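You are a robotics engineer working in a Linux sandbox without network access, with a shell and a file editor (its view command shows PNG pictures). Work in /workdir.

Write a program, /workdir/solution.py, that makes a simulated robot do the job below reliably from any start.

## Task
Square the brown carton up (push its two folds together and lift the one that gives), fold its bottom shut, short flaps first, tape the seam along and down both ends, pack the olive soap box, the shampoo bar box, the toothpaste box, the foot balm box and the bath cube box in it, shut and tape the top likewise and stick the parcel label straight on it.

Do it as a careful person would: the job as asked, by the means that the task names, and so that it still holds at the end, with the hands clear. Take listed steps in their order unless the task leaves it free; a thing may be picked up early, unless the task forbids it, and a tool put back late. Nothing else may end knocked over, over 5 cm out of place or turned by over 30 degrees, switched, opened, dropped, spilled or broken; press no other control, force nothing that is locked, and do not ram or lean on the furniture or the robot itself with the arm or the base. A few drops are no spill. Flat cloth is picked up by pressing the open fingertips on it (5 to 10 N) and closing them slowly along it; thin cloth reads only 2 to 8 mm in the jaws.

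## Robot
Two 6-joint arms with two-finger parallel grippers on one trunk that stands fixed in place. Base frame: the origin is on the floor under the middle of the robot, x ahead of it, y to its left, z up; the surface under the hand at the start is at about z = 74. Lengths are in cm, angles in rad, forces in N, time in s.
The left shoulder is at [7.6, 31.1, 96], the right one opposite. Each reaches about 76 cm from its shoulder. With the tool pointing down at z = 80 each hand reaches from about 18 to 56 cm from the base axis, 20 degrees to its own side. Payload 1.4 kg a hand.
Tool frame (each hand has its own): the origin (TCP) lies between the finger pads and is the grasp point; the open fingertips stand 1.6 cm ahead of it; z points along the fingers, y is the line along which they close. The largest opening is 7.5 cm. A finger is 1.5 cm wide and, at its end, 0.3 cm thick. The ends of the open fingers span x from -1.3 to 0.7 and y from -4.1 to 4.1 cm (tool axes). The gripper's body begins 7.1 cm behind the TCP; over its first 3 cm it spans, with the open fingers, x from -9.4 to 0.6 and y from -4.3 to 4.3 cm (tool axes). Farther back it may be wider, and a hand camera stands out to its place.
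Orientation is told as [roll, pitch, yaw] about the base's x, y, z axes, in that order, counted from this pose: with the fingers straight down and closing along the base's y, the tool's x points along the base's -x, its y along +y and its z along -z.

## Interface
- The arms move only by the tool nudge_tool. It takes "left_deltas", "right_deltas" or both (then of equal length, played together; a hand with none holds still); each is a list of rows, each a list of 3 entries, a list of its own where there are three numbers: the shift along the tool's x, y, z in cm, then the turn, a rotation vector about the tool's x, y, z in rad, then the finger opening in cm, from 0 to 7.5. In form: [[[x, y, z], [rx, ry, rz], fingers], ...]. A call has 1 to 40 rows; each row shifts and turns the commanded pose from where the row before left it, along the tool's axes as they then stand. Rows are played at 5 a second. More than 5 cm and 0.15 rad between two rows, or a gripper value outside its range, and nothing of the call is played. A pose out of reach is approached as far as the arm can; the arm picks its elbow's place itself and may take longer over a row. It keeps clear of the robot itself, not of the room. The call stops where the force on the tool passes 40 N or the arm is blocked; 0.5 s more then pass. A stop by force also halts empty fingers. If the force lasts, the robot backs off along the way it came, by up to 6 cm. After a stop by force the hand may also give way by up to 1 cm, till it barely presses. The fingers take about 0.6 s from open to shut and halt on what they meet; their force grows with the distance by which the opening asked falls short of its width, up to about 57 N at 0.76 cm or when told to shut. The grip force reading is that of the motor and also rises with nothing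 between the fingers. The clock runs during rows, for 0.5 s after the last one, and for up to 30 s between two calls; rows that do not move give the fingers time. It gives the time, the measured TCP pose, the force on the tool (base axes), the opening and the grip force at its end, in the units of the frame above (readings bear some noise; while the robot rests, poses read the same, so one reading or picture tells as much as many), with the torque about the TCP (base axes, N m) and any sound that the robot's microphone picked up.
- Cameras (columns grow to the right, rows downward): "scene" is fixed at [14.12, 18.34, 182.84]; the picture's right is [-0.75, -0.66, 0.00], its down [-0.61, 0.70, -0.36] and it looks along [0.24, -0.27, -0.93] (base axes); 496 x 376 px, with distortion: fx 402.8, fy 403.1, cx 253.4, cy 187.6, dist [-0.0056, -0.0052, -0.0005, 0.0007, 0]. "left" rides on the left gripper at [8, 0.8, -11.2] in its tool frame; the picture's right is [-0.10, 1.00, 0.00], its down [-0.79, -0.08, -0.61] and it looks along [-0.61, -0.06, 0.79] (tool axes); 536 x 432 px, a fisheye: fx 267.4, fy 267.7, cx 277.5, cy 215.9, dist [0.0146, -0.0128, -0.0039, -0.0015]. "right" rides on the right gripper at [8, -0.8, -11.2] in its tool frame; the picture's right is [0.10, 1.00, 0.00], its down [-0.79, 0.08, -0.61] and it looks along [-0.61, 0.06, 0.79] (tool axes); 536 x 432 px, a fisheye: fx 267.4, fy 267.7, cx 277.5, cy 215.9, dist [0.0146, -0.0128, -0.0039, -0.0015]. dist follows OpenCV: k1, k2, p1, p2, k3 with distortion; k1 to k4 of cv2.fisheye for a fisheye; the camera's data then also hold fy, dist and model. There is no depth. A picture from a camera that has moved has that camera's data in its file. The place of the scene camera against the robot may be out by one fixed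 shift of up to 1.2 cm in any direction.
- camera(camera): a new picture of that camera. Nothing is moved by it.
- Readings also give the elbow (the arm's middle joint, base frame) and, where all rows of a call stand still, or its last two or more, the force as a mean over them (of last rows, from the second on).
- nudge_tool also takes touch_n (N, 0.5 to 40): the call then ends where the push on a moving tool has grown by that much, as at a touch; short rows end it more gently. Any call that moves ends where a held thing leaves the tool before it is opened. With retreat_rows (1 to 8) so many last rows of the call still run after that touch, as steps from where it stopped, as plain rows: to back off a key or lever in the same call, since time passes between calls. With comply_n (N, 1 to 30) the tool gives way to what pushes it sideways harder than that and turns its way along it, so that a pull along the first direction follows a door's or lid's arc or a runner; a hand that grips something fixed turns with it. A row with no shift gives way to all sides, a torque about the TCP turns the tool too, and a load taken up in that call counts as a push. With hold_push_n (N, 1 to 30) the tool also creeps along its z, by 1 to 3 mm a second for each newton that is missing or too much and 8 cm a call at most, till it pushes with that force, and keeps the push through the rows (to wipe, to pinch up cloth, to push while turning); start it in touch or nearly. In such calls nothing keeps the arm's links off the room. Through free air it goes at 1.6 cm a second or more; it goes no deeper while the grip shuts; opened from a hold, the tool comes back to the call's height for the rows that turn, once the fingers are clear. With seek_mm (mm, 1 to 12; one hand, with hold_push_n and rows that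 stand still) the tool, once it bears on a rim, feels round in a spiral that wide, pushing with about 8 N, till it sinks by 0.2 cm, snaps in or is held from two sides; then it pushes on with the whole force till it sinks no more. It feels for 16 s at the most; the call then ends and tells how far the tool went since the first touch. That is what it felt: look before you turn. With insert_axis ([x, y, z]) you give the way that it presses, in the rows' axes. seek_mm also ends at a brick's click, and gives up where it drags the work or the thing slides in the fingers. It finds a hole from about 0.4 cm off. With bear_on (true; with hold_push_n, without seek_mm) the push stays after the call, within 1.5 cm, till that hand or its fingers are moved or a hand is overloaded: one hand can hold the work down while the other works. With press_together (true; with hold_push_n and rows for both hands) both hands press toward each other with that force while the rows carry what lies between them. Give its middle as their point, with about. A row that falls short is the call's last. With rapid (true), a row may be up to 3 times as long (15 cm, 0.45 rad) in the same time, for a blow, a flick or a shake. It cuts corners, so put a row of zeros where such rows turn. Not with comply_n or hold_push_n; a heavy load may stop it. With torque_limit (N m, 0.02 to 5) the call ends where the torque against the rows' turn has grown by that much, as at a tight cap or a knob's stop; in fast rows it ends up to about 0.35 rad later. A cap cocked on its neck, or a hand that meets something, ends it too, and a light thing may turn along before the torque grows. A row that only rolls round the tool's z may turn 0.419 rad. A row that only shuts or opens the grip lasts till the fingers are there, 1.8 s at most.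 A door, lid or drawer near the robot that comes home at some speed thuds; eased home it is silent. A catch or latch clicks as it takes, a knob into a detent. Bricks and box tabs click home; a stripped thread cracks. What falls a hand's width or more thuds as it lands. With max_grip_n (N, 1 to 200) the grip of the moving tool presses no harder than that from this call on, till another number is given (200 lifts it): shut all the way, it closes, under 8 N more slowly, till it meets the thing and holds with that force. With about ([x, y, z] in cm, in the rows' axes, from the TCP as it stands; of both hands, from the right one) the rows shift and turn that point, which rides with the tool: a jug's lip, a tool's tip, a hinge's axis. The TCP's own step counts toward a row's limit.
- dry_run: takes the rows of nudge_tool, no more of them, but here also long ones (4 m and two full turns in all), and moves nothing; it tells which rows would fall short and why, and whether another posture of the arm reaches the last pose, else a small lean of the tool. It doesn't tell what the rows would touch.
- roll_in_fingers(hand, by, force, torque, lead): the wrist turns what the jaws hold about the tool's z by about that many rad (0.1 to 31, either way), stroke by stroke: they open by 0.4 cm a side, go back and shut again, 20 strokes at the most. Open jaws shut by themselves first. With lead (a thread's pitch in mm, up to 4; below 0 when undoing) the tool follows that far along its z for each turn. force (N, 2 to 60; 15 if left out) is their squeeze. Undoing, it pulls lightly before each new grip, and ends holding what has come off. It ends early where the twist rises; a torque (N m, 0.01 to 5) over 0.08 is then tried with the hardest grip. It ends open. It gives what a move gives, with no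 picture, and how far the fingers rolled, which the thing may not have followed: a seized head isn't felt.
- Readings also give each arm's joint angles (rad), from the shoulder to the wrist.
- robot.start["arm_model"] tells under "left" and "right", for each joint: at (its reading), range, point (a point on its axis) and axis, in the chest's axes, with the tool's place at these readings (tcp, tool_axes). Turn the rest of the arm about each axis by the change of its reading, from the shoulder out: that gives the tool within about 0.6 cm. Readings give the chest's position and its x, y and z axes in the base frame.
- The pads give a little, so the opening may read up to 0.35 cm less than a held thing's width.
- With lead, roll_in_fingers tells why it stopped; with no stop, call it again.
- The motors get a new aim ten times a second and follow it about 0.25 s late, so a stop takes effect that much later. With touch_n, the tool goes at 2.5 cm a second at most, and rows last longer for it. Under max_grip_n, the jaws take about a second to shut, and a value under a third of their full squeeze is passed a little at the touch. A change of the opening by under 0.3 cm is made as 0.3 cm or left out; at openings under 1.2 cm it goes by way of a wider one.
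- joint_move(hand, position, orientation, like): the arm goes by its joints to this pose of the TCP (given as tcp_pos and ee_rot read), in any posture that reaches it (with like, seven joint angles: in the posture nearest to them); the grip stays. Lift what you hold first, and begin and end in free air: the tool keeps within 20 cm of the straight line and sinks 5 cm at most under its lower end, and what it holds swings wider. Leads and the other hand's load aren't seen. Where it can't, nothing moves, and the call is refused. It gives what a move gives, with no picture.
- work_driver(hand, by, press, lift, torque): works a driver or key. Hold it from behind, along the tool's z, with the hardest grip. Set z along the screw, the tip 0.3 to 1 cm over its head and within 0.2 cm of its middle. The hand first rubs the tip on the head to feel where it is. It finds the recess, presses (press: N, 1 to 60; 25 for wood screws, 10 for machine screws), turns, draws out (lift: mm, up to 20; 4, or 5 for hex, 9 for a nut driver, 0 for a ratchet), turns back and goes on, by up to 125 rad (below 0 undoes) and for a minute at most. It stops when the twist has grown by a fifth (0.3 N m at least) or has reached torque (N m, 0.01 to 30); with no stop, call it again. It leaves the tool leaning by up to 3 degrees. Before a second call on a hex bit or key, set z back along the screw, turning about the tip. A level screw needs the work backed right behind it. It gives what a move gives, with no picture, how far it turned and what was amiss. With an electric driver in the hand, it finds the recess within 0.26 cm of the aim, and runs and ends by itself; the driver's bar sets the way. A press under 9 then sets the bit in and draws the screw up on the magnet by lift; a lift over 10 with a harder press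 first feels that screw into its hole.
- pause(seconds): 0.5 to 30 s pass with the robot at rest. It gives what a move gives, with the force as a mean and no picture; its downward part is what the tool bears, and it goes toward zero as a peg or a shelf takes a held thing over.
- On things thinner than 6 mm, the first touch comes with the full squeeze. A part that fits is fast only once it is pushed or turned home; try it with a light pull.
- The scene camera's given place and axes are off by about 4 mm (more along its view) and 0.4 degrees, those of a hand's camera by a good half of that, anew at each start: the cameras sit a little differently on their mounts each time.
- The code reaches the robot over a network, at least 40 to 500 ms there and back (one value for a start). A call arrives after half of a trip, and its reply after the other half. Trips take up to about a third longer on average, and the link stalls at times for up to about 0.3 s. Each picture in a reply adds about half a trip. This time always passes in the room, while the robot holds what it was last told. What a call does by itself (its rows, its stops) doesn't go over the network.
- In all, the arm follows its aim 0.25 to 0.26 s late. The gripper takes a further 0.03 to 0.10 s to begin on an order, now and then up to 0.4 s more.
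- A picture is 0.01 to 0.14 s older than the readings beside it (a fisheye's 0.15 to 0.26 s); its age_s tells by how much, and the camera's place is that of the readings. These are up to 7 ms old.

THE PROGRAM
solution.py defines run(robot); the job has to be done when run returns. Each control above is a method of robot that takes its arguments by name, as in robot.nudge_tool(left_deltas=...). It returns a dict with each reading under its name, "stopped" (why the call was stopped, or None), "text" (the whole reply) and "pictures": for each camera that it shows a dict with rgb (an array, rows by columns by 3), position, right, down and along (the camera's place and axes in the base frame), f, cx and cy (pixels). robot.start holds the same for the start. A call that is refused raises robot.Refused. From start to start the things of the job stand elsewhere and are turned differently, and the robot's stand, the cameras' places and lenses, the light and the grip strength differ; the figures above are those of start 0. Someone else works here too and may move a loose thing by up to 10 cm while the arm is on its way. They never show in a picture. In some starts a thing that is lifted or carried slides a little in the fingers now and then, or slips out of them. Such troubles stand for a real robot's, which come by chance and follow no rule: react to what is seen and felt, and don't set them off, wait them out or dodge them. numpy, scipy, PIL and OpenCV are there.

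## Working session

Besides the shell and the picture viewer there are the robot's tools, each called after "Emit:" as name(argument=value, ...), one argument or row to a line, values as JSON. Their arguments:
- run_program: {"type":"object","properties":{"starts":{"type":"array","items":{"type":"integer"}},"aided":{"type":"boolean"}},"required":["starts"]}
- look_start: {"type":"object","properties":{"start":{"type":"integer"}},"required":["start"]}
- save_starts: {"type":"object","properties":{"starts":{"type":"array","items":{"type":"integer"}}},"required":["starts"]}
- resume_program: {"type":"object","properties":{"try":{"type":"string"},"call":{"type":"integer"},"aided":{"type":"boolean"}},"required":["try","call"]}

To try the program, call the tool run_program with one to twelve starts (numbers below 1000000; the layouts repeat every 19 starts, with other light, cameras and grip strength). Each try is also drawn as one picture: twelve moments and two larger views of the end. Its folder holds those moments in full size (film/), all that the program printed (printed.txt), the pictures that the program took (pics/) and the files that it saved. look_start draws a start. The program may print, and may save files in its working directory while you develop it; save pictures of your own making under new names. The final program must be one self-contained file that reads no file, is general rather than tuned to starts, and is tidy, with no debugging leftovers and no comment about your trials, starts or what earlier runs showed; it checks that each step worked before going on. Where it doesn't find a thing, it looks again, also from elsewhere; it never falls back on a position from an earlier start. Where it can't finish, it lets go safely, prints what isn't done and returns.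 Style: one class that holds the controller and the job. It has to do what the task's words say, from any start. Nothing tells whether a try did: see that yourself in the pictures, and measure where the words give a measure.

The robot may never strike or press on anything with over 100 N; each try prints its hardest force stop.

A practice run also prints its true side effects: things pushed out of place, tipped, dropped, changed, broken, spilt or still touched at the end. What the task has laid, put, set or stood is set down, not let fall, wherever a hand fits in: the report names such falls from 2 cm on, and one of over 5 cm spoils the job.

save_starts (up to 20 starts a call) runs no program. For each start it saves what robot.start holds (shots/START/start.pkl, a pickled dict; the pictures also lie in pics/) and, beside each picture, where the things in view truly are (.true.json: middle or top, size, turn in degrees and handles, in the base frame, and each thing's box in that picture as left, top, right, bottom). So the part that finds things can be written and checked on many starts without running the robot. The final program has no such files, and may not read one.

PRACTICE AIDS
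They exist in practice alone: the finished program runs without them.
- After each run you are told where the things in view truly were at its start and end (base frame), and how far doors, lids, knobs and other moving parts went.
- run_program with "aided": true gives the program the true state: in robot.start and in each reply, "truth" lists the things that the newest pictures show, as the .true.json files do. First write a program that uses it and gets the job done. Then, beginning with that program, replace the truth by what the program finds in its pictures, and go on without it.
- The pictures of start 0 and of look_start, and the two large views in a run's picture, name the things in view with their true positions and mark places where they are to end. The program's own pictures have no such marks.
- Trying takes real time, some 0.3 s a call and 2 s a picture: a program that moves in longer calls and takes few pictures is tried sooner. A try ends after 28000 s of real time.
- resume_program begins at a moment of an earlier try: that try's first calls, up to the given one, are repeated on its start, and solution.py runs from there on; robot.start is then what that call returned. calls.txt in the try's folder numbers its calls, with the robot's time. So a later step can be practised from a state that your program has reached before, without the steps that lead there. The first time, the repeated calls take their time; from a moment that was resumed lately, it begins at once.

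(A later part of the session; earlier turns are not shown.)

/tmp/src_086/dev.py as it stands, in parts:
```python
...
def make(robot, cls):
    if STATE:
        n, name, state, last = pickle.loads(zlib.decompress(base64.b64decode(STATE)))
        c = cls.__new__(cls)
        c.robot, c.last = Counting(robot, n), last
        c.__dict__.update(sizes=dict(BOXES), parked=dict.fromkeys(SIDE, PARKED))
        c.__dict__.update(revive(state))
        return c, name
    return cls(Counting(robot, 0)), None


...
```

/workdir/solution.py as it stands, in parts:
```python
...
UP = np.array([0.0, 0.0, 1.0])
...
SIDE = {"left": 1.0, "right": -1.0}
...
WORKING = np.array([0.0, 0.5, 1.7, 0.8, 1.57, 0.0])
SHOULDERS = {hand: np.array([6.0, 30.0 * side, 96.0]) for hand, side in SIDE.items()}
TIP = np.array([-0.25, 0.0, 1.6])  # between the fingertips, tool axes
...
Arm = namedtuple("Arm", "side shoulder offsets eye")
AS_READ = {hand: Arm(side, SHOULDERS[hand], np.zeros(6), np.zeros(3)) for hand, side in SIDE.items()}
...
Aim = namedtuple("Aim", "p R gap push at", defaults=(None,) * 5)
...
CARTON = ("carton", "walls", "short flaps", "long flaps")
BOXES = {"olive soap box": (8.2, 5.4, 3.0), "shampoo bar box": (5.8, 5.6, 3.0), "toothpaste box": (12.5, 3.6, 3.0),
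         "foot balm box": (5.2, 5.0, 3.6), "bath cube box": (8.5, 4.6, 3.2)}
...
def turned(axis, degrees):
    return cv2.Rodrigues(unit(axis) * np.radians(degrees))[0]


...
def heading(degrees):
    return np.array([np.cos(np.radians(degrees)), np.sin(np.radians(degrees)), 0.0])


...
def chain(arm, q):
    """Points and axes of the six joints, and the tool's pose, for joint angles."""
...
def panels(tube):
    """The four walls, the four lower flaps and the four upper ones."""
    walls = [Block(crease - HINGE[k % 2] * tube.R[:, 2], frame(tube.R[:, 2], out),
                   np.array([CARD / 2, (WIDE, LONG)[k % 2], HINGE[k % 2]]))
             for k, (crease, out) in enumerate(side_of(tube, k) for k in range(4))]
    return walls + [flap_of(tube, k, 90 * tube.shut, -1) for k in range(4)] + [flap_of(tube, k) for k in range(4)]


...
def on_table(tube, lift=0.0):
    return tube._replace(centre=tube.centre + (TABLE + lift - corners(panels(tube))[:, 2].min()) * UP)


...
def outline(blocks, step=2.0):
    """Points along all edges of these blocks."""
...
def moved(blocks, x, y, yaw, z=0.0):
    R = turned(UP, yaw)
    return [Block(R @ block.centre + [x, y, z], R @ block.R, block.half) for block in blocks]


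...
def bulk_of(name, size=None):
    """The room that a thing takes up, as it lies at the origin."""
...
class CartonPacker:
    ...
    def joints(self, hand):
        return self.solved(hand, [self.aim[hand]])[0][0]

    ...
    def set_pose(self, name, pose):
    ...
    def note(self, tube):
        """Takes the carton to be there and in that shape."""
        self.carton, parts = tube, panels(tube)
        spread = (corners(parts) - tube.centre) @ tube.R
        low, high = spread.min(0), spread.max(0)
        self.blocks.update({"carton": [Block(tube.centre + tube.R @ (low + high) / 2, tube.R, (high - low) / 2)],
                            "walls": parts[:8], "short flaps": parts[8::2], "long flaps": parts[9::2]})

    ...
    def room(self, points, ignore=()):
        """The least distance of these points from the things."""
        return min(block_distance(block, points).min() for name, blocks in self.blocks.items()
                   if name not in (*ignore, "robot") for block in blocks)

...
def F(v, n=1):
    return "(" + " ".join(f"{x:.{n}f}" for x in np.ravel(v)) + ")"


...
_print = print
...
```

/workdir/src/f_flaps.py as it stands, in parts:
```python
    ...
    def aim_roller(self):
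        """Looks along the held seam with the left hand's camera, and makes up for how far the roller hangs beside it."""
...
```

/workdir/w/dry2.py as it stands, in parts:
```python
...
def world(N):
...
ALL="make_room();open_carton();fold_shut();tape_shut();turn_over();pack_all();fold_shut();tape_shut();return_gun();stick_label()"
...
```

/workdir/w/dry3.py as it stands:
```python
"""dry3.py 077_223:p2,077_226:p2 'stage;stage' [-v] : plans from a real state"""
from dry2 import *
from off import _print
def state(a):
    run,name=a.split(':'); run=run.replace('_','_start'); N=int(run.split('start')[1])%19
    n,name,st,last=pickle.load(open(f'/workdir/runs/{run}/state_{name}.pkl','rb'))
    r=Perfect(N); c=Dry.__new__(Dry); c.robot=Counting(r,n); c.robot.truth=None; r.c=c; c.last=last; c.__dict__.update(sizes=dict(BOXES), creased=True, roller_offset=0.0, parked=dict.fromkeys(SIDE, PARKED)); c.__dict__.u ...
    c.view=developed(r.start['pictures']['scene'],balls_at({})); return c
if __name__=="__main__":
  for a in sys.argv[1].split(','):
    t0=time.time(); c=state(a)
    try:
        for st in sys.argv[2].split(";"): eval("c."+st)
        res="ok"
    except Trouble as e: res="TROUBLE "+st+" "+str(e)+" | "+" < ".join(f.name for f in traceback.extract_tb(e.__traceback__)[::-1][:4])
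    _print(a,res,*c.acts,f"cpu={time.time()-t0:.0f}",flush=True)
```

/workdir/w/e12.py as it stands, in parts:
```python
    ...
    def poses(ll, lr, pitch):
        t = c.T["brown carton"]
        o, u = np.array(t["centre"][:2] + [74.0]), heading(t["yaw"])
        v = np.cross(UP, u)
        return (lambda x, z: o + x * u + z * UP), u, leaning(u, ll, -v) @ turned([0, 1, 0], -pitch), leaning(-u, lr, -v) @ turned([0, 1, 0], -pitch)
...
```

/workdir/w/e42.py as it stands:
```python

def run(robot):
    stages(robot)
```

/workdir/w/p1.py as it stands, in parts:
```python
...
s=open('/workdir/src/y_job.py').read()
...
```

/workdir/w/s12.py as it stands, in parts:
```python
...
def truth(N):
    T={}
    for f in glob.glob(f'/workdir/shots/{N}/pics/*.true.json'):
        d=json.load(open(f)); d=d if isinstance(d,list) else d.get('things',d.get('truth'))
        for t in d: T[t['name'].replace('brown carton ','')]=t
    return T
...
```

```bash
cd /workdir; cat src/i_gun.py src/j_label.py
```

```text
    # ---------------------------------------------------------------- the tape gun

    @staticmethod
    def gun_aim(centre, R, lean=18, side=1, gap=0.0):
        """The tool at the gun's handle, leaning toward its nose; for taping, with the camera on that side (1)."""
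        hold = leaning(AHEAD, lean, side * AHEAD)
        return Aim(centre + R @ GUN_GRIP, R @ hold, gap, None, hold.T @ (GUN_ROLLER - GUN_GRIP))

    def at_gun(self, pose, grip, *heights, gap=0.0, roll=0):
        """The aims at and over the gun as it lies there, with the tool rolled so far round its handle."""
        aims = [self.gun_aim(np.array([*pose[:2], 76.9 + z]), turned(UP, pose[2]), *grip, gap) for z in heights]
        return [aim._replace(R=turned(heading(pose[2]), roll) @ aim.R) for aim in aims]

    def take_gun(self, grip=(18, 1), lift=8, roll=0):
        self.travel(right=self.at_gun(self.poses["gun"], grip, 8, gap=6.0, roll=roll), rest=2)
        self.confirm("gun", "right")
        if self.gun_home is None:
            self.gun_home = self.poses["gun"]
        self.move(right=self.at_gun(self.poses["gun"], grip, 4, 0, gap=6.0, roll=roll), step=2.0)
        self.come_down("right")
        self.fingers("right", 3.2, rest=1, max_grip_n=200)
        self.fingers("right", 0.0)
        self.dbg("gun", "right")  #dbg
        if not 1.8 < self.opening("right") < 2.6 + abs(roll) / 30:
            raise Trouble("the tape gun's handle is not in the fingers")
        hold = self.gun_aim(np.zeros(3), np.eye(3), *grip)
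        balls = np.column_stack([(GUN_BALLS[:, :3] - hold.p) @ hold.R, GUN_BALLS[:, 3]])
        self.held["right"] = Load(balls, (np.array([1.0, 0.0, -0.3]) - hold.p) @ hold.R, 4.5)
        self.carrying["right"] = "gun", grip
        del self.blocks["gun"]
        self.move(right=self.at_gun(self.poses["gun"], grip, lift, roll=roll), step=2.0)

    def lay_gun(self, pose, lift=7):
        over, near, down = self.at_gun(pose, self.carrying["right"][1], lift, 1.5, 0)
        self.travel(right=over)
        self.move(right=near, step=2.0)
        self.move(right=down._replace(push=-5.5 * UP), step=0.5)
        self.held["right"] = self.carrying["right"] = None
        self.move(right=down)
        self.fingers("right", 6.0)
        self.set_pose("gun", pose)
        self.move(right=self.shifted("right", 8 * UP))
        self.dbg_thing("gun", pose)  #dbg

    def shift_gun(self, goal):
        """Lays the gun there by whichever grip serves both places, or turned only halfway where none does."""
        start = self.poses["gun"]
        halfway = np.array([*goal[:2], goal[2] + wrapped(start[2] - goal[2]) / 2])

        def plan(_, pose, hold):
            lean, side, roll = hold
            return [*self.at_gun(start, (lean, side), 8, 0, gap=6.0, roll=roll),
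                    *self.at_gun(pose, (lean, side), 8 + abs(roll) / 8, 0, gap=6.0)]

        holds = choices(graded(range(-40, 51, 10), 20, 40), graded((-1, 1)), graded((-35, -20, 0, 20, 35), 0, 12))
        below = [*self.blocks["gun"], level_block(*start[:2], TABLE, (80, 80, 0))]
        holds = [(cost, hold) for cost, hold in holds if body_gap(plan("right", goal, hold)[1], below) > 0]
        poses = [(0, goal)] + [(3, halfway)] * bool(self.room(outline(moved(bulk_of("gun"), *halfway)), ("gun",)) > 0.5)
        pose, (*grip, roll) = self.choose(["right"], plan, choices(poses, holds), "move the tape gun",
                                          ignore=("gun", "table", *CARTON))[1]
        self.take_gun(grip, 4 + abs(roll) / 8, roll)
        self.lay_gun(pose, 4 + abs(roll) / 8)

    def ready_gun(self):
        """Sees to it that the gun lies out of the way, and such that the hand can take it for taping."""
        def fits(pose, slack):
            points, aims = outline(moved(bulk_of("gun"), *pose)[::2], 4.0), self.at_gun(pose, (18, 1), 8, 0, gap=6.0)
            return (self.rate("right", aims, ("gun", "table", *CARTON))[0] > 0.02 + 0.06 * slack
                    and min(block_distance(site, points).min() for site in sites) > 2 * slack
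                    and self.room(points, ("gun",)) > 3 * slack - 1
                    and (not slack or self.table_margin([pose[:2]]) > min(margin, 6)))

        home = self.poses["gun"] if self.gun_home is None else self.gun_home
        sites = [level_block(*self.site("flat")[0], TABLE, (36, 52, 20))]
        if self.carton.shear < 10:
            sites += self.flat_sweep(self.flat_place(("gun", *BOXES)))
        margin = self.table_margin([home[:2]])
        changes = choices(graded(range(-12, 13, 3), 0, 10), graded(range(-21, 10, 3), 0, 10), graded(range(0, 71, 5), 0, 40))
        for _ in range(2):
            if fits(self.poses["gun"], 0):
                return
            pose = next((home + change for slack in (1, 0.4) for _, change in changes if fits(home + change, slack)), None)
            if pose is None:
                raise Trouble("there is no room for the tape gun")
            self.shift_gun(pose)

    def return_gun(self):
        """Lays the gun back where it was."""
        for _ in range(4):
            self.locate("gun")
            off = self.poses["gun"] - self.gun_home
            if np.hypot(*off[:2]) < 2.0 and abs(wrapped(off[2])) < 12:
                return
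            self.shift_gun(self.gun_home)
        raise Trouble("the tape gun does not come to lie where it was")

    # ---------------------------------------------------------------- the label

    @staticmethod
    def pinch(spot, way, posture, gap=0.0):
        """The aim that has the fingertips over and under a level sheet, whose far end lies that way."""
        skew, pitch, side = posture
        z = turned(UP, skew) @ way
        return fingertip(spot, turned(np.cross(UP, way), pitch) @ frame(z, side * np.cross(UP, z)), gap)

    def peeling(self, posture):
        """The aims that take the label by its free end and draw it off the feeder."""
        middle, way = np.array([*self.poses["feeder"][:2], 81.5]), heading(self.poses["feeder"][2])
        return [self.pinch(middle - (4 + back) * way + z * UP, way, posture, gap) for back, z, gap in
                ((7, 1.5, 2.5), (3.5, 0, 2.5), (0, 0, 2.5), (3, 1, 0.0), (8, 7, 0.0), (9, 13, 0.0))]

    def label_place(self, side):
        """The label's middle, on a long flap of the shut carton."""
        return self.seam()[0] + 3.5 * side * self.carton.R[:, 1]

    def laying(self, posture, side, end):
        """The aims that set the label's far end on the carton, lower it and draw the fingers off it."""
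        way = end * self.seam()[1]
        far = self.label_place(side) + LABEL[0] / 2 * way
        steps = [(45, 0, 4, 0.0), *((angle, 0, 0, 0.0) for angle in (45, 35, 25, 15, 8)),
                 (8, 0, 0.7, 1.5), (8, 5, 0.7, 1.5), (8, 5, 5, 1.5)]
        return [self.pinch(far - (9.5 * heading(angle)[0] + back) * way + (9.5 * heading(angle)[1] + z) * UP, way, posture, gap)
                for angle, back, z, gap in steps]

    def take_label(self):
        """Takes the label off the feeder, in a way in which it can be laid on the carton."""
        self.locate("feeder")
        if any(self.look_at("right", np.array([*self.poses["feeder"][:2], 81.5]), far) for far in (26, 34)):
            self.confirm("feeder", "right")
        del self.blocks["feeder"][1:]
        postures = choices(graded(range(-60, 61, 10), 0, 40), graded((20, 27, 34), 27, 20), graded((-1, 1)))
        postures = [(-score, option) for score, option, _ in
                    self.ranked("right", lambda _, *o: self.peeling(o), postures, need=-0.1, enough=1.0, count=len(postures))]
        options = choices(postures, graded((1, -1), 1, 2), graded((-1, 1)))
        posture = self.choose(["right"], lambda _, *o: self.laying(*o), options, "lay the label", ignore=CARTON)[1][0]
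        self.travel(right=self.peeling(posture)[0], rest=2)
        self.confirm("feeder", "right", turn=0.2)
        aims, way = self.peeling(posture), heading(self.poses["feeder"][2])
        self.move(right=aims[1], step=1.2)
        for back in (0.0, 0.8, 1.5):
            self.move(right=aims[2]._replace(p=aims[2].p - back * way), step=1.2, rest=2)
            self.fingers("right", 0.0, rest=5, max_grip_n=30)
            self.dbg_label("pinched")  #dbg
            if self.opening("right") < 0.25:
                break
            self.fingers("right", aims[2].gap)
        else:
            raise Trouble("the label's free end is not in the fingers")
        self.move(right=aims[3:], step=1.2)
        self.dbg_label("peeled")  #dbg
        droop = self.aim["right"].R.T @ (way - 0.8 * UP)
        self.held["right"] = Load(np.array([(*(TIP + far * droop), 3.0) for far in (3, 6)]), TIP, 0.0)
        self.carrying["right"] = "label", posture

    def lay_label(self):
        """Lays the label in the fingers on the carton."""
        posture, options = self.carrying["right"][1], choices(graded((1, -1), 1, 2), graded((-1, 1)))
        with self.unloaded("right"):
            place = self.choose(["right"], lambda _, *o: self.laying(posture, *o), options, "lay the label", ignore=CARTON)[1]
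        aims = self.laying(posture, *place)
        self.approach(right=aims[0], ignore=CARTON[:1])
        self.held["right"] = self.carrying["right"] = None
        self.dbg_label("over")  #dbg
        self.move(right=aims[1:6], step=1.0, rest=1)
        self.dbg_label("laid")  #dbg
        self.move(right=aims[6], rest=3)
        self.move(right=aims[7:], step=1.0)
        self.dbg_label("left")  #dbg

    def label_shows(self):
        """Whether the label is seen to lie on the carton."""
        self.park()
        return self.find("label", self.look("scene"), self.carton.centre[:2], 9)

    def press_label(self):
        """Presses the label on, from its middle out."""
        top, d, _ = self.seam()
        middle = np.array([*self.poses["label"][:2], top[2]])

        def plan(_, spin, lean):
            R = tilted(spin, lean, 0, d)
            return [fingertip(middle + along * d + z * UP, R, 4.0, -push * UP) for along in (0, 4.3, -4.3)
                    for z, push in ((2, 0), (0, 0), (0, 12), (0, 0), (2, 0))]

        options = choices(graded((0, 180)), graded(range(-30, 31, 10), 0, 40))
        hand, option = self.choose(SIDE, plan, options, "press the label on", ignore=(*CARTON, "label"))
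        aims = plan(hand, *option)
        self.approach(**{hand: aims[0]}, ignore=CARTON[:1])
        self.move(**{hand: aims[1:]}, step=1.2)
        self.dbg_label("pressed")  #dbg
```

```bash
cd /workdir; sed -i 's/c.__dict__.update(sizes=dict(BOXES), parked=dict.fromkeys(SIDE, PARKED))/c.__dict__.update(sizes=dict(BOXES), parked=dict.fromkeys(SIDE, PARKED), creased=False, roller_offset=0.0)/' src/dev.py; python3 build.py w/e42.py; cd w; export OMP_NUM_THREADS=1 OPENBLAS_NUM_THREADS=1; (python3 dry3.py 086_302:open "fold_shut()" 2>&1 | tail -5 | cut -c1-300) & (python3 dry3.py 086_317:survey "make_room()" 2>&1 | tail -5 | cut -c1-300); wait; ./par.sh all
```

```text
086_317:survey ok gun(55 -52 7)(55 -52 27) l:toot l:bath r:foot [r -1.8 foot balm box in move] l:foot flat(44 -11) cpu=5
086_302:open ok cpu=9
0 ok gun(50 -56 -4)(50 -56 26) l:foot l:toot l:sham flat(44 -11) gun(50 -56 26)(50 -56 26) seelr l:sham l:foot l:oliv l:bath l:toot [r -0.9 robot in move] gun(50 -56 26)(50 -56 26) seelr gun(50 -56 26)(50 -56 -4) t=943 calls=367 cpu=42
2 ok gun(47 -39 10)(47 -51 25) l:foot flat(44 -11) gun(47 -51 25)(47 -51 25) seelr l:sham l:foot l:oliv l:bath l:toot [r -0.9 robot in move] gun(47 -51 25)(47 -51 25) seelr gun(47 -51 25)(47 -39 10) [r 0.4 feeder in move] t=910 calls=351 cpu=48
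4 ok gun(49 -54 16)(49 -54 26) l:oliv l:toot l:bath flat(44 -11) gun(49 -54 26)(49 -54 26) seelr l:sham l:foot l:oliv l:bath l:toot [r -0.9 robot in move] gun(49 -54 26)(49 -54 26) seelr t=920 calls=355 cpu=44
   (no truth for gun )
6 ok gun(46 -47 10)(43 -50 20) l:oliv l:sham l:toot r:foot [r -1.6 foot balm box in move] l:foot flat(44 -11) gun(43 -50 20)(43 -50 20) seelr l:sham l:foot l:oliv l:bath l:toot [r -0.9 robot in move] gun(43 -50 20)(43 -50 20) seelr gun(43 -50 20)(46 -47 10) t=
   (no truth for gun )
8 ok gun(37 -47 10)(34 -47 15) l:sham l:oliv l:foot flat(42 -11) gun(34 -47 15)(34 -47 15) seelr l:sham l:foot l:oliv l:bath l:toot l:toot [r -0.9 robot in move] gun(34 -47 15)(34 -47 15) seelr gun(34 -47 15)(37 -47 10) [r 0.2 feeder in move] t=962 calls=375 c
   (no truth for gun )
10 ok gun(52 -47 10)(49 -50 30) l:sham l:foot [r -1.6 olive soap box in move] pushroliv-50 r:oliv [r -1.7 olive soap box in move] l:oliv flat(44 -11) gun(49 -50 30)(49 -50 30) seelr l:sham l:foot l:oliv l:bath l:toot [r -0.9 robot in move] gun(49 -50 30)(49 -5
12 ok gun(36 -44 12)(33 -47 12) l:oliv l:bath l:foot flat(42 -11) gun(33 -47 12)(33 -47 12) seelr l:sham l:foot l:oliv l:bath l:toot [r -0.9 robot in move] gun(33 -47 12)(33 -47 12) seelr gun(33 -47 12)(36 -44 12) t=945 calls=367 cpu=42
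   (no truth for gun )
14 ok gun(35 -47 10)(32 -50 10) l:sham l:bath l:oliv r:foot [r -1.8 foot balm box in move] l:foot flat(41 -13) [l 0.2 robot in move] [l 0.2 robot in move] gun(32 -50 10)(32 -50 10) seelr l:sham l:foot l:oliv l:bath l:toot l:toot [r -0.9 robot in move] gun(32 -
   (no truth for gun )
16 ok gun(52 -47 10)(52 -50 30) l:oliv pushltoot51 l:toot flat(44 -11) gun(52 -50 30)(52 -50 30) seelr l:sham l:foot l:oliv l:bath l:toot [r -0.9 robot in move] gun(52 -50 30)(52 -50 30) seelr gun(52 -50 30)(52 -47 10) t=959 calls=364 cpu=50
   (no truth for gun )
18 ok [r -1.3 feeder in move] gun(33 -47 10)(33 -56 10) l:toot l:oliv l:bath l:sham l:foot flat(41 -1) gun(33 -56 10)(33 -56 10) seelr l:sham l:foot l:oliv l:bath l:toot [r -0.9 robot in move] gun(33 -56 10)(33 -56 10) seelr gun(33 -56 10)(33 -47 10) [r -1.3 f
1 ok gun(36 -44 22)(36 -50 22) l:sham l:toot l:oliv l:foot flat(42 -11) gun(36 -50 22)(36 -50 22) seelr l:sham l:foot l:oliv l:bath l:toot [r -0.9 robot in move] gun(36 -50 22)(36 -50 22) seelr gun(36 -50 22)(36 -44 22) t=957 calls=374 cpu=47
3 ok l:bath l:toot flat(42 -11) gun(36 -48 22)(36 -48 22) seelr l:sham l:foot l:oliv l:bath l:toot [r -0.9 robot in move] gun(36 -48 22)(36 -48 22) seelr [r 0.4 feeder in move] t=882 calls=335 cpu=47
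5 ok gun(48 -47 16)(48 -50 26) l:oliv l:toot l:foot flat(44 -11) gun(48 -50 26)(48 -50 26) seelr l:sham l:foot l:oliv l:bath l:toot [r -0.9 robot in move] gun(48 -50 26)(48 -50 26) seelr gun(48 -50 26)(48 -47 16) [r 0.1 feeder in move] t=942 calls=367 cpu=45
   (no truth for gun )
7 ok gun(37 -47 10)(34 -47 15) l:oliv l:toot l:foot flat(41 -9) gun(34 -47 15)(34 -47 15) seelr l:sham l:foot l:oliv l:bath l:toot [r -0.9 robot in move] gun(34 -47 15)(34 -47 15) seelr gun(34 -47 15)(37 -47 10) t=965 calls=368 cpu=41
9 ok gun(47 -49 12)(44 -49 22) l:sham pushloliv-35 l:oliv [l 0.3 leaflet in move] flat(44 -11) gun(44 -49 22)(44 -49 22) seelr l:sham l:foot l:oliv l:bath l:toot [r -0.9 robot in move] gun(44 -49 22)(44 -49 22) seelr gun(44 -49 22)(47 -49 12) t=947 calls=364 c
11 ok gun(43 -39 17)(40 -48 22) l:toot flat(44 -11) gun(40 -48 22)(40 -48 22) seelr l:sham l:foot l:oliv l:bath l:toot [r -0.9 robot in move] gun(40 -48 22)(40 -48 22) seelr gun(40 -48 22)(43 -39 17) [r 0.4 feeder in move] t=933 calls=351 cpu=42
   (no truth for gun )
13 ok gun(46 -47 10)(46 -50 25) l:toot l:bath r:foot [r -1.7 foot balm box in move] l:foot flat(44 -11) gun(46 -50 25)(46 -50 25) seelr l:sham l:foot l:oliv l:bath l:toot [r -0.9 robot in move] gun(46 -50 25)(46 -50 25) seelr gun(46 -50 25)(46 -47 10) t=973 ca
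15 TROUBLE make_room() there is no way to slide the flat carton | choose_pair < slide_flat < slide_flat < place_flat l:sham l:toot l:bath r:foot [r -1.6 foot balm box in move] l:foot r:oliv [r -1.6 olive soap box in move] l:oliv flat(44 -11) t=163 calls=62 cpu
17 ok gun(48 -48 0)(48 -51 25) l:sham pushlbath-35 l:bath l:foot flat(44 -11) gun(48 -51 25)(48 -51 25) seelr l:sham l:foot l:oliv l:bath l:toot [r -0.9 robot in move] gun(48 -51 25)(48 -51 25) seelr gun(48 -51 25)(48 -48 0) t=971 calls=372 cpu=50
```

```bash
cd /workdir/w; cat > mc.py <<'E'
"""mc.py 'range(a,b)' [stages] : dry runs with jitter of arms, things and carton (seed%19 = layout)"""
from dry2 import *
from off import _print
class Jit(Dry):
    def see_carton(s,*a,**k):
        if s.jit:
            t=s.carton; g=s.rng
            s.note(on_table(t._replace(centre=t.centre+[*g.normal(0,0.9,2),0],R=turned(UP,g.normal(0,2.5))@t.R)))
        s.jit=False
        return super().see_carton()
    def lead_by_flaps(s,*a,**k):
        if k.get("alone"): s.acts.append("ALONE")
        super().lead_by_flaps(*a,**k); s.jit=True
    def stand_up(s,*a): super().stand_up(*a); s.jit=True
    def tip_over(s): super().tip_over(); s.jit=True
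    def shut_long_flaps(s): super().shut_long_flaps(); s.jit=True
    def shut_short_flaps(s,**k): super().shut_short_flaps(**k); s.jit=True
    def tape(s): super().tape(); s.jit=True
    def shove(s,name):
        """the outside move"""
        for _ in range(50):
            by=s.rng.uniform(4,10)*heading(s.rng.uniform(0,360))
            if name=="carton":
                if s.carton.shear<10: name="flat"
                else:
                    t=s.carton._replace(centre=s.carton.centre+by); pts=outline(panels(t))
                    if s.room(pts,CARTON)>1 and pts[:,0].min()>21: s.note(t); s.acts.append("SHOVE carton"+F(by[:2],0)); return
                    continue
            p=s.poses[name]+[*by[:2],s.rng.uniform(-15,15)]
            pts=outline(moved(bulk_of(name),*p))
            if s.room(pts,(name,*CARTON) if name=="flat" else (name,))>1 and pts[:,0].min()>20 and np.hypot(p[0]-6,abs(p[1])-30)<68:
                s.set_pose(name,p); s.acts.append("SHOVE "+name[:4]+F(p,0)); return
def jworld(seed):
    N=seed%19; c=world(N); c.__class__=Jit; c.rng=g=np.random.default_rng(seed); c.jit=False
    for hand,side in SIDE.items():
        v=np.clip(g.normal(size=12),-2,2)
        offsets=np.radians([0,0.4,0.6,0,0,0]+v[:6]*[0.8,0.6,0.6,3.5,1.7,1.7])
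        astray=chain(AS_READ[hand],WORKING+offsets)[2]-chain(AS_READ[hand],WORKING)[2]
        q=c.joints(hand); c.arms[hand]=Arm(side,SHOULDERS[hand]-astray+v[6:9]*[0.9,1.0,0.3],offsets,0*v[9:])
        c.aim[hand]=Aim(*chain(c.arms[hand],q)[2:],c.aim[hand].gap,np.zeros(3),TIP)
    shift=np.array([*g.normal(0,1.2,2),0]); turn=g.normal(0,1.0)
    for name,p in list(c.poses.items()):
        c.set_pose(name,[*(turned(UP,turn)@[*p[:2],0]+shift)[:2],p[2]+turn])
    return c
if __name__=="__main__":
  for seed in eval(sys.argv[1]):
    if seed%19==15 and '-15' not in sys.argv: continue
    t0=time.time(); c=jworld(seed); sts=ALL.split(";"); when=c.rng.integers(2*len(sts)) if '-s' in sys.argv else -1; res="ok"
    for k,st in enumerate(sts):
        if k==when: c.shove(c.rng.choice(["carton","carton","gun"]+[b for b in BOXES if b not in c.packed][:2]))
        try: eval("c."+st)
        except Trouble as e: res="TROUBLE "+st+" "+str(e)+" | "+" < ".join(f.name for f in traceback.extract_tb(e.__traceback__)[::-1][:4]); break
        except Exception: res="CRASH "+traceback.format_exc()[-400:]; break
    _print(seed,seed%19,res,*[a for a in c.acts if a[0] in "SAp" or a[0]=="[" and "robot in" not in a and "box" not in a or a.startswith("see") and a!="seelr"],f"t={c.last['time_s']:.0f} cpu={time.time()-t0:.0f}",flush=True)
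E
export OMP_NUM_THREADS=1 OPENBLAS_NUM_THREADS=1; cp ../solution.py /tmp/sol_087.py; cat off.py | head -20; timeout 200 python3 mc.py "[1,2]" -s 2>&1 | tail | cut -c1-300
```

```text
"""offline harness: from off import *; c=dummy()"""
import glob, pickle, sys
exec("".join(open(p).read() for p in sorted(glob.glob('/workdir/src/[a-y]_*.py'))) + open('/workdir/src/dev.py').read())
class Fake:
    Refused = RuntimeError
    def __init__(s, start=0): s.start = pickle.load(open(f'/workdir/shots/{start}/start.pkl','rb'))
print = _print
def dummy(start=0):
    c = Dev(Counting(Fake(start), 0))
    for h in SIDE: c.aim[h] = Aim(*chain(AS_READ[h], PARKED)[2:], 0.0, np.zeros(3), TIP)
    return c
1 1 TROUBLE make_room() there is no way to slide the flat carton | choose_pair < slide_flat < slide_flat < place_flat pushrsham20 t=79 cpu=151
```

```bash
cd /workdir/w; export OMP_NUM_THREADS=1 OPENBLAS_NUM_THREADS=1; cat > /tmp/t.py <<'E'
from mc import *
from off import _print
c=jworld(1)
for h in SIDE: _print(h,F(np.degrees(c.arms[h].offsets)),F(c.arms[h].shoulder))
for n,p in c.poses.items(): _print(n,F(p,0))
c0=world(1)
for n,p in c0.poses.items(): _print(n,F(p,0))
E
PYTHONPATH=. python3 /tmp/t.py; grep -h "offsets" ../runs/086_start30[235]/log.txt | cut -c1-150; cat vis.py | head -30
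```

```text
   offsets (-0.4 -0.6 0.2 -1.0 0.7 0.7 -1.1 -0.2 0.7 0.4 -0.5 0.4) misses (1.9 1.6 1.2 1.4 2.2 1.5 1.4 1.4 1.5 2.7 1.8)
   offsets (0.6 -1.1 0.6 -0.5 0.8 -1.5 -0.7 -0.5 0.8 0.1 1.2 -0.5) misses (1.2 3.0 2.8 2.7 1.7 1.6 1.0 2.3 1.7 2.3 2.9)
   offsets (0.9 0.1 -0.1 -0.3 2.2 -0.4 -0.5 1.6 -0.4 0.3 -0.2 -0.3) misses (2.5 1.7 0.7 2.1 2.7 1.0 1.9 2.2 1.8 2.2 2.5)
   offsets (-1.1 -1.6 0.4 -0.6 -1.3 -0.4 -0.0 1.2 0.4 0.1 -0.4 -0.2) misses (1.9 1.6 3.2 1.7 1.5 1.7 2.3 1.3 3.3 2.5 2.8)
   offsets (-0.1 1.3 0.1 0.4 0.4 -1.8 -0.2 0.6 -0.7 1.4 0.7 0.4) misses (3.4 3.0 3.3 3.0 2.9 2.6 2.7 2.0 2.4 1.3 3.3)
   offsets (0.4 -0.8 0.9 -0.6 1.5 0.3 0.2 0.3 0.3 1.1 -0.8 -0.8) misses (1.7 3.4 3.7 1.1 1.9 2.0 1.3 2.5 3.8 3.2 3.2)
from off import *
import json, os, time
def pic(f):
    c=json.load(open(f[:-4]+'.json')); c['rgb']=cv2.imread(f)[...,::-1]; return c
def mount(hand,N):
    st=pickle.load(open(f'/workdir/shots/{N}/start.pkl','rb')); p=st['pictures'][hand]
    R=Rotation.from_euler("xyz",st[hand+"_ee_rot"]).as_matrix()@TOOL_DOWN
    return R.T@(np.array(p['position'])-st[hand+'_tcp_pos']), R.T@np.column_stack([p[k] for k in ('right','down','along')])
def tool_of(p,hand,N=0):
    t,M=mount(hand,N); u,_,v=np.linalg.svd(np.column_stack([p[k] for k in ('right','down','along')])@M.T); R=u@v
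    return np.array(p['position'])-R@t,R
def balls_at(poses, cam=None, gap=7.5):
    out=[]
    for h in SIDE:
        q=inverse_kinematics(AS_READ[h],*poses[h])[0] if h in poses else PARKED
        tool=hand_balls(gap)
        if h==cam: tool=tool[tool[:,0]<1]
        cen,rad=arm_balls(AS_READ[h],q,tool); out.append(np.column_stack([cen,rad+(0.25 if h==cam else 1.5)]))
    return np.vstack(out)
def draw(im,view,blocks,colours=None,col=(0,255,255),screens=(),k=1):
    o,p,a,rim=visible_edges(view,blocks,colours or ['x']*len(blocks),screens)
    for (x,y),r in zip(project(view,placed(blocks,o,p)),rim):
        cv2.circle(im,(int(((x+.5)*k-.5)*16),int(((y+.5)*k-.5)*16)),14,col if r else (255,128,0),-1,cv2.LINE_AA,4)
def canvas(p,k=1): return cv2.resize(np.ascontiguousarray(p['rgb'][...,::-1]),None,fx=k,fy=k,interpolation=cv2.INTER_CUBIC)
def sheet(ims,cols,out='/workdir/w/m.png'):
    H=max(i.shape[0] for i in ims);W=max(i.shape[1] for i in ims)
    ims=[np.pad(i,((0,H-i.shape[0]),(0,W-i.shape[1]),(0,0))) for i in ims]
    while len(ims)%cols: ims.append(ims[0]*0)
    cv2.imwrite(out,np.vstack([np.hstack(ims[r:r+cols]) for r in range(0,len(ims),cols)]))
def flat_tube(f):Traceback (most recent call last):
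  File "/tmp/t.py", line 1, in <module>
    from mc import *
  File "/workdir/w/mc.py", line 2, in <module>
    from dry2 import *
  File "/workdir/w/dry2.py", line 2, in <module>
    from vis import *
  File "/workdir/w/vis.py", line 1, in <module>
    from off import *
  File "/workdir/w/off.py", line 3, in <module>
    exec("".join(open(p).read() for p in sorted(glob.glob('/workdir/src/[a-y]_*.py'))) + open('/workdir/src/dev.py').read())
    ~~~~^^^^^^^^^^^^^^^^^^^^^^^^^^^^^^^^^^^^^^^^^^^^^^^^^^^^^^^^^^^^^^^^^^^^^^^^^^^^^^^^^^^^^^^^^^^^^^^^^^^^^^^^^^^^^^^^^^^^
  File "<string>", line 8, in <module>
ModuleNotFoundError: No module named 'cv2'
```

```bash
cd /workdir/w; cat > py <<'E'
#!/bin/bash
cd /workdir/w; OMP_NUM_THREADS=1 OPENBLAS_NUM_THREADS=1 PYTHONPATH=/workdir/w:$PYTHONPATH exec python3 "$@"
E
chmod +x py; ./py /tmp/t.py
```

```text
left (0.3 0.9 0.8 -4.6 1.5 0.8) (4.2 30.4 97.0)
right (-0.6 0.3 0.3 2.1 0.1 -0.5) (6.4 -29.8 96.2)
feeder (55 -39 6)
gun (33 -46 22)
flat (24 -19 -92)
olive soap box (49 14 -159)
shampoo bar box (19 15 -127)
toothpaste box (40 12 101)
foot balm box (50 -9 -11)
bath cube box (47 31 -122)
leaflet (61 -8 -4)
feeder (59 -37 6)
gun (36 -44 22)
flat (28 -16 -92)
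olive soap box (53 17 -159)
shampoo bar box (22 17 -127)
toothpaste box (43 14 101)
foot balm box (53 -6 -11)
bath cube box (50 34 -122)
leaflet (65 -6 -4)
```

```bash
cd /workdir/w; cat s12.py | head -12; cat > /tmp/t.py <<'E'
from dry2 import *
from off import _print
for L in (1,4,9,15):
    for N in [L]+[n for n in range(300,380) if n%19==L]:
        T=truth(N)
        _print(L,N,*[k[:6]+F([*t['centre'][:2],t['yaw']],0) for k,t in sorted(T.items()) if 'centre' in t and 'carton ' not in k])
E
./py /tmp/t.py
```

```text
import json,glob,numpy as np,cv2
def truth(N):
    T={}
    for f in glob.glob(f'/workdir/shots/{N}/pics/*.true.json'):
        d=json.load(open(f)); d=d if isinstance(d,list) else d.get('things',d.get('truth'))
        for t in d: T[t['name'].replace('brown carton ','')]=t
    return T
if __name__=="__main__":
  tiles=[]
  for N in range(19):
    T=truth(N); im=np.full((400,560,3),255,np.uint8)
    P=lambda p:(int(280-4*p[1]),int(380-4*p[0]))Traceback (most recent call last):
  File "/tmp/t.py", line 6, in <module>
    _print(L,N,*[k[:6]+F([*t['centre'][:2],t['yaw']],0) for k,t in sorted(T.items()) if 'centre' in t and 'carton ' not in k])
                                           ~^^^^^^^
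KeyError: 'yaw'
```

```bash
cd /workdir/w; sed -i "s/t\['yaw'\]/t.get('yaw',999)/" /tmp/t.py; ./py /tmp/t.py | cut -c1-230
```

```text
1 1 back b(18 -24 999) back t(36 -25 999) back w(27 -24 999) bath c(50 34 -122) brown (28 -8 -92) foot b(53 -6 -11) front (19 -8 999) front (37 -9 999) left b(19 -5 999) left t(37 -5 999) left w(28 -5 999) olive (53 17 -159) parce
1 305 back b(18 -24 999) back t(36 -25 999) back w(27 -24 999) bath c(50 34 -122) blue t(36 -44 22) brown (28 -8 -92) foot b(53 -6 -11) label (61 -36 -84) olive (53 17 -159) parcel(59 -37 -84) right (18 -28 999) right (27 -28 999)
1 324 back b(18 -24 999) back t(36 -25 999) back w(27 -24 999) bath c(50 34 -122) brown (28 -8 -92) foot b(53 -6 -11) front (19 -8 999) front (37 -9 999) left b(19 -5 999) left t(37 -5 999) left w(28 -5 999) olive (53 17 -159) par
1 343 back b(18 -24 999) back t(36 -25 999) back w(27 -24 999) bath c(50 34 -122) brown (28 -8 -92) foot b(53 -6 -11) front (19 -8 999) front (37 -9 999) left b(19 -5 999) left t(37 -5 999) left w(28 -5 999) olive (53 17 -159) par
1 362 back b(18 -24 999) back t(36 -25 999) back w(27 -24 999) bath c(50 34 -122) brown (28 -8 -92) foot b(53 -6 -11) front (19 -8 999) front (37 -9 999) left b(19 -5 999) left t(37 -5 999) left w(28 -5 999) olive (53 17 -159) par
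4 4 back b(28 -26 999) back t(46 -23 999) back w(37 -24 999) bath c(64 18 -143) brown (35 -8 -82) foot b(36 31 107) front (26 -10 999) front (44 -7 999) left b(26 -6 999) left t(43 -4 999) left w(34 -5 999) olive (30 10 96) parcel
4 308 back b(28 -26 999) back t(46 -23 999) back w(37 -24 999) bath c(64 18 -143) brown (35 -8 -82) foot b(36 31 107) front (26 -10 999) front (44 -7 999) left b(26 -6 999) left t(43 -4 999) left w(34 -5 999) olive (30 10 96) parc
4 327 back b(28 -26 999) back t(46 -23 999) back w(37 -24 999) bath c(64 18 -143) brown (35 -8 -82) foot b(36 31 107) front (26 -10 999) front (44 -7 999) left b(26 -6 999) left t(43 -4 999) left w(34 -5 999) olive (30 10 96) parc
4 346 back b(28 -26 999) back t(46 -23 999) back w(37 -24 999) bath c(64 18 -143) brown (35 -8 -82) foot b(36 31 107) front (26 -10 999) front (44 -7 999) left b(26 -6 999) left t(43 -4 999) left w(34 -5 999) olive (30 10 96) parc
4 365 back b(28 -26 999) back t(46 -23 999) back w(37 -24 999) bath c(64 18 -143) brown (35 -8 -82) foot b(36 31 107) front (26 -10 999) front (44 -7 999) left b(26 -6 999) left t(43 -4 999) left w(34 -5 999) olive (30 10 96) parc
9 9 back b(34 -20 999) back t(52 -20 999) back w(43 -20 999) bath c(32 36 62) brown (44 -4 -92) foot b(54 23 -109) front (34 -4 999) front (53 -4 999) left b(35 -0 999) left t(52 -1 999) left w(44 -0 999) olive (65 29 84) parcel(6
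9 313 back b(34 -20 999) back t(52 -20 999) back w(43 -20 999) bath c(32 36 62) brown (44 -4 -92) foot b(54 23 -109) front (34 -4 999) front (53 -4 999) left b(35 -0 999) left t(52 -1 999) left w(44 -0 999) olive (65 29 84) parcel
9 332 back b(34 -20 999) back t(52 -20 999) back w(43 -20 999) bath c(32 36 62) blue t(47 -49 11) brown (44 -4 -92) foot b(54 23 -109) olive (65 29 84) parcel(69 -32 -66) right (34 -23 999) shampo(45 16 61) toothp(48 36 -96)
9 351 back b(34 -20 999) back t(52 -20 999) back w(43 -20 999) bath c(32 36 62) brown (44 -4 -92) foot b(54 23 -109) front (34 -4 999) front (53 -4 999) left b(35 -0 999) left t(52 -1 999) left w(44 -0 999) olive (65 29 84) parcel
9 370 back b(34 -20 999) back t(52 -20 999) back w(43 -20 999) bath c(32 36 62) brown (44 -4 -92) foot b(54 23 -109) front (34 -4 999) front (53 -4 999) left b(35 -0 999) left t(52 -1 999) left w(44 -0 999) olive (65 29 84) parcel
15 15 back t(22 -36 999) back w(15 -30 999) bath c(43 -8 92) brown (25 -18 -129) foot b(69 -4 -19) front (18 -12 999) front (32 -24 999) label (30 -49 -149) left b(20 -10 999) left t(34 -21 999) left w(27 -15 999) olive (63 -17 -1
15 300 back t(22 -36 999) back w(15 -30 999) bath c(43 -8 92) brown (25 -18 -129) foot b(69 -4 -19) front (18 -12 999) front (32 -24 999) label (30 -49 -149) left b(20 -10 999) left t(34 -21 999) left w(27 -15 999) olive (63 -17 -
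15 319 back t(22 -36 999) back w(15 -30 999) bath c(43 -8 92) brown (25 -18 -129) foot b(69 -4 -19) front (18 -12 999) front (32 -24 999) label (30 -49 -149) left b(20 -10 999) left t(34 -21 999) left w(27 -15 999) olive (63 -17 -
15 338 back t(22 -36 999) back w(15 -30 999) bath c(43 -8 92) brown (25 -18 -129) foot b(69 -4 -19) front (18 -12 999) front (32 -24 999) label (30 -49 -149) left b(20 -10 999) left t(34 -21 999) left w(27 -15 999) olive (63 -17 -
15 357 back t(22 -36 999) back w(15 -30 999) bath c(43 -8 92) brown (25 -18 -129) foot b(69 -4 -19) front (18 -12 999) front (32 -24 999) label (30 -49 -149) left b(20 -10 999) left t(34 -21 999) left w(27 -15 999) olive (63 -17 -
15 376 back t(22 -36 999) back w(15 -30 999) bath c(43 -8 92) brown (25 -18 -129) foot b(69 -4 -19) front (18 -12 999) front (32 -24 999) label (30 -49 -149) left b(20 -10 999) left t(34 -21 999) left w(27 -15 999) olive (63 -17 -
```

```bash
cd /workdir/w; cat > /tmp/p.py <<'E'
s=open('mc.py').read()
a=s.index("    shift=np.array"); b=s.index("    return c\nif __name__")
s=s[:a]+'''    if '-m' in sys.argv:
        def local(M,p): L=LEAF[M]; return np.array([*(turned(UP,-L[2])@[p[0]-L[0],p[1]-L[1],0])[:2],p[2]-L[2]])
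        def there(p): L=LEAF[N]; return np.array([*(turned(UP,L[2])@[p[0],p[1],0]+[L[0],L[1],0])[:2],p[2]+L[2]])
        for n in BOXES: del c.blocks[n]
        for n in ("gun","flat","feeder",*BOXES):
            for _ in range(300):
                if n in BOXES:
                    M=int(g.integers(19)); t=truth(M).get(g.choice(list(BOXES)))
                    if not t: continue
                    p=there(local(M,[*t['centre'][:2],0])+[*g.normal(0,2,2),g.uniform(0,180)])
                else: p=c.poses[n]+[*g.normal(0,1.2,2),g.normal(0,4)]
                pts=outline(moved(bulk_of(n),*p))
                if c.room(pts,(n,*CARTON) if n=="flat" else (n,))>(3 if n in BOXES else 0) and (n not in BOXES or pts[:,0].min()>17 and np.hypot(p[0]-6,abs(p[1])-30)<69): c.set_pose(n,p); break
            else: c.set_pose(n,c.poses[n])
'''+s[b:]
open('mc.py','w').write(s)
E
python3 /tmp/p.py; nohup ./py mc.py "range(100,200,2)" -s > /tmp/mc_a.txt 2>&1 &
cd /workdir/w; nohup ./py mc.py "range(201,301,2)" -m > /tmp/mc_b.txt 2>&1 &
sleep 100; cat /tmp/mc_a.txt /tmp/mc_b.txt | cut -c1-250
```

```text
100 5 ok [r 0.1 feeder in move] t=943 cpu=44
   (no truth for gun )
102 7 ok SHOVE gun(44 -51 5) t=958 cpu=39
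201 11 ok t=932 cpu=47
   (no truth for gun )
203 13 ok t=919 cpu=38
```

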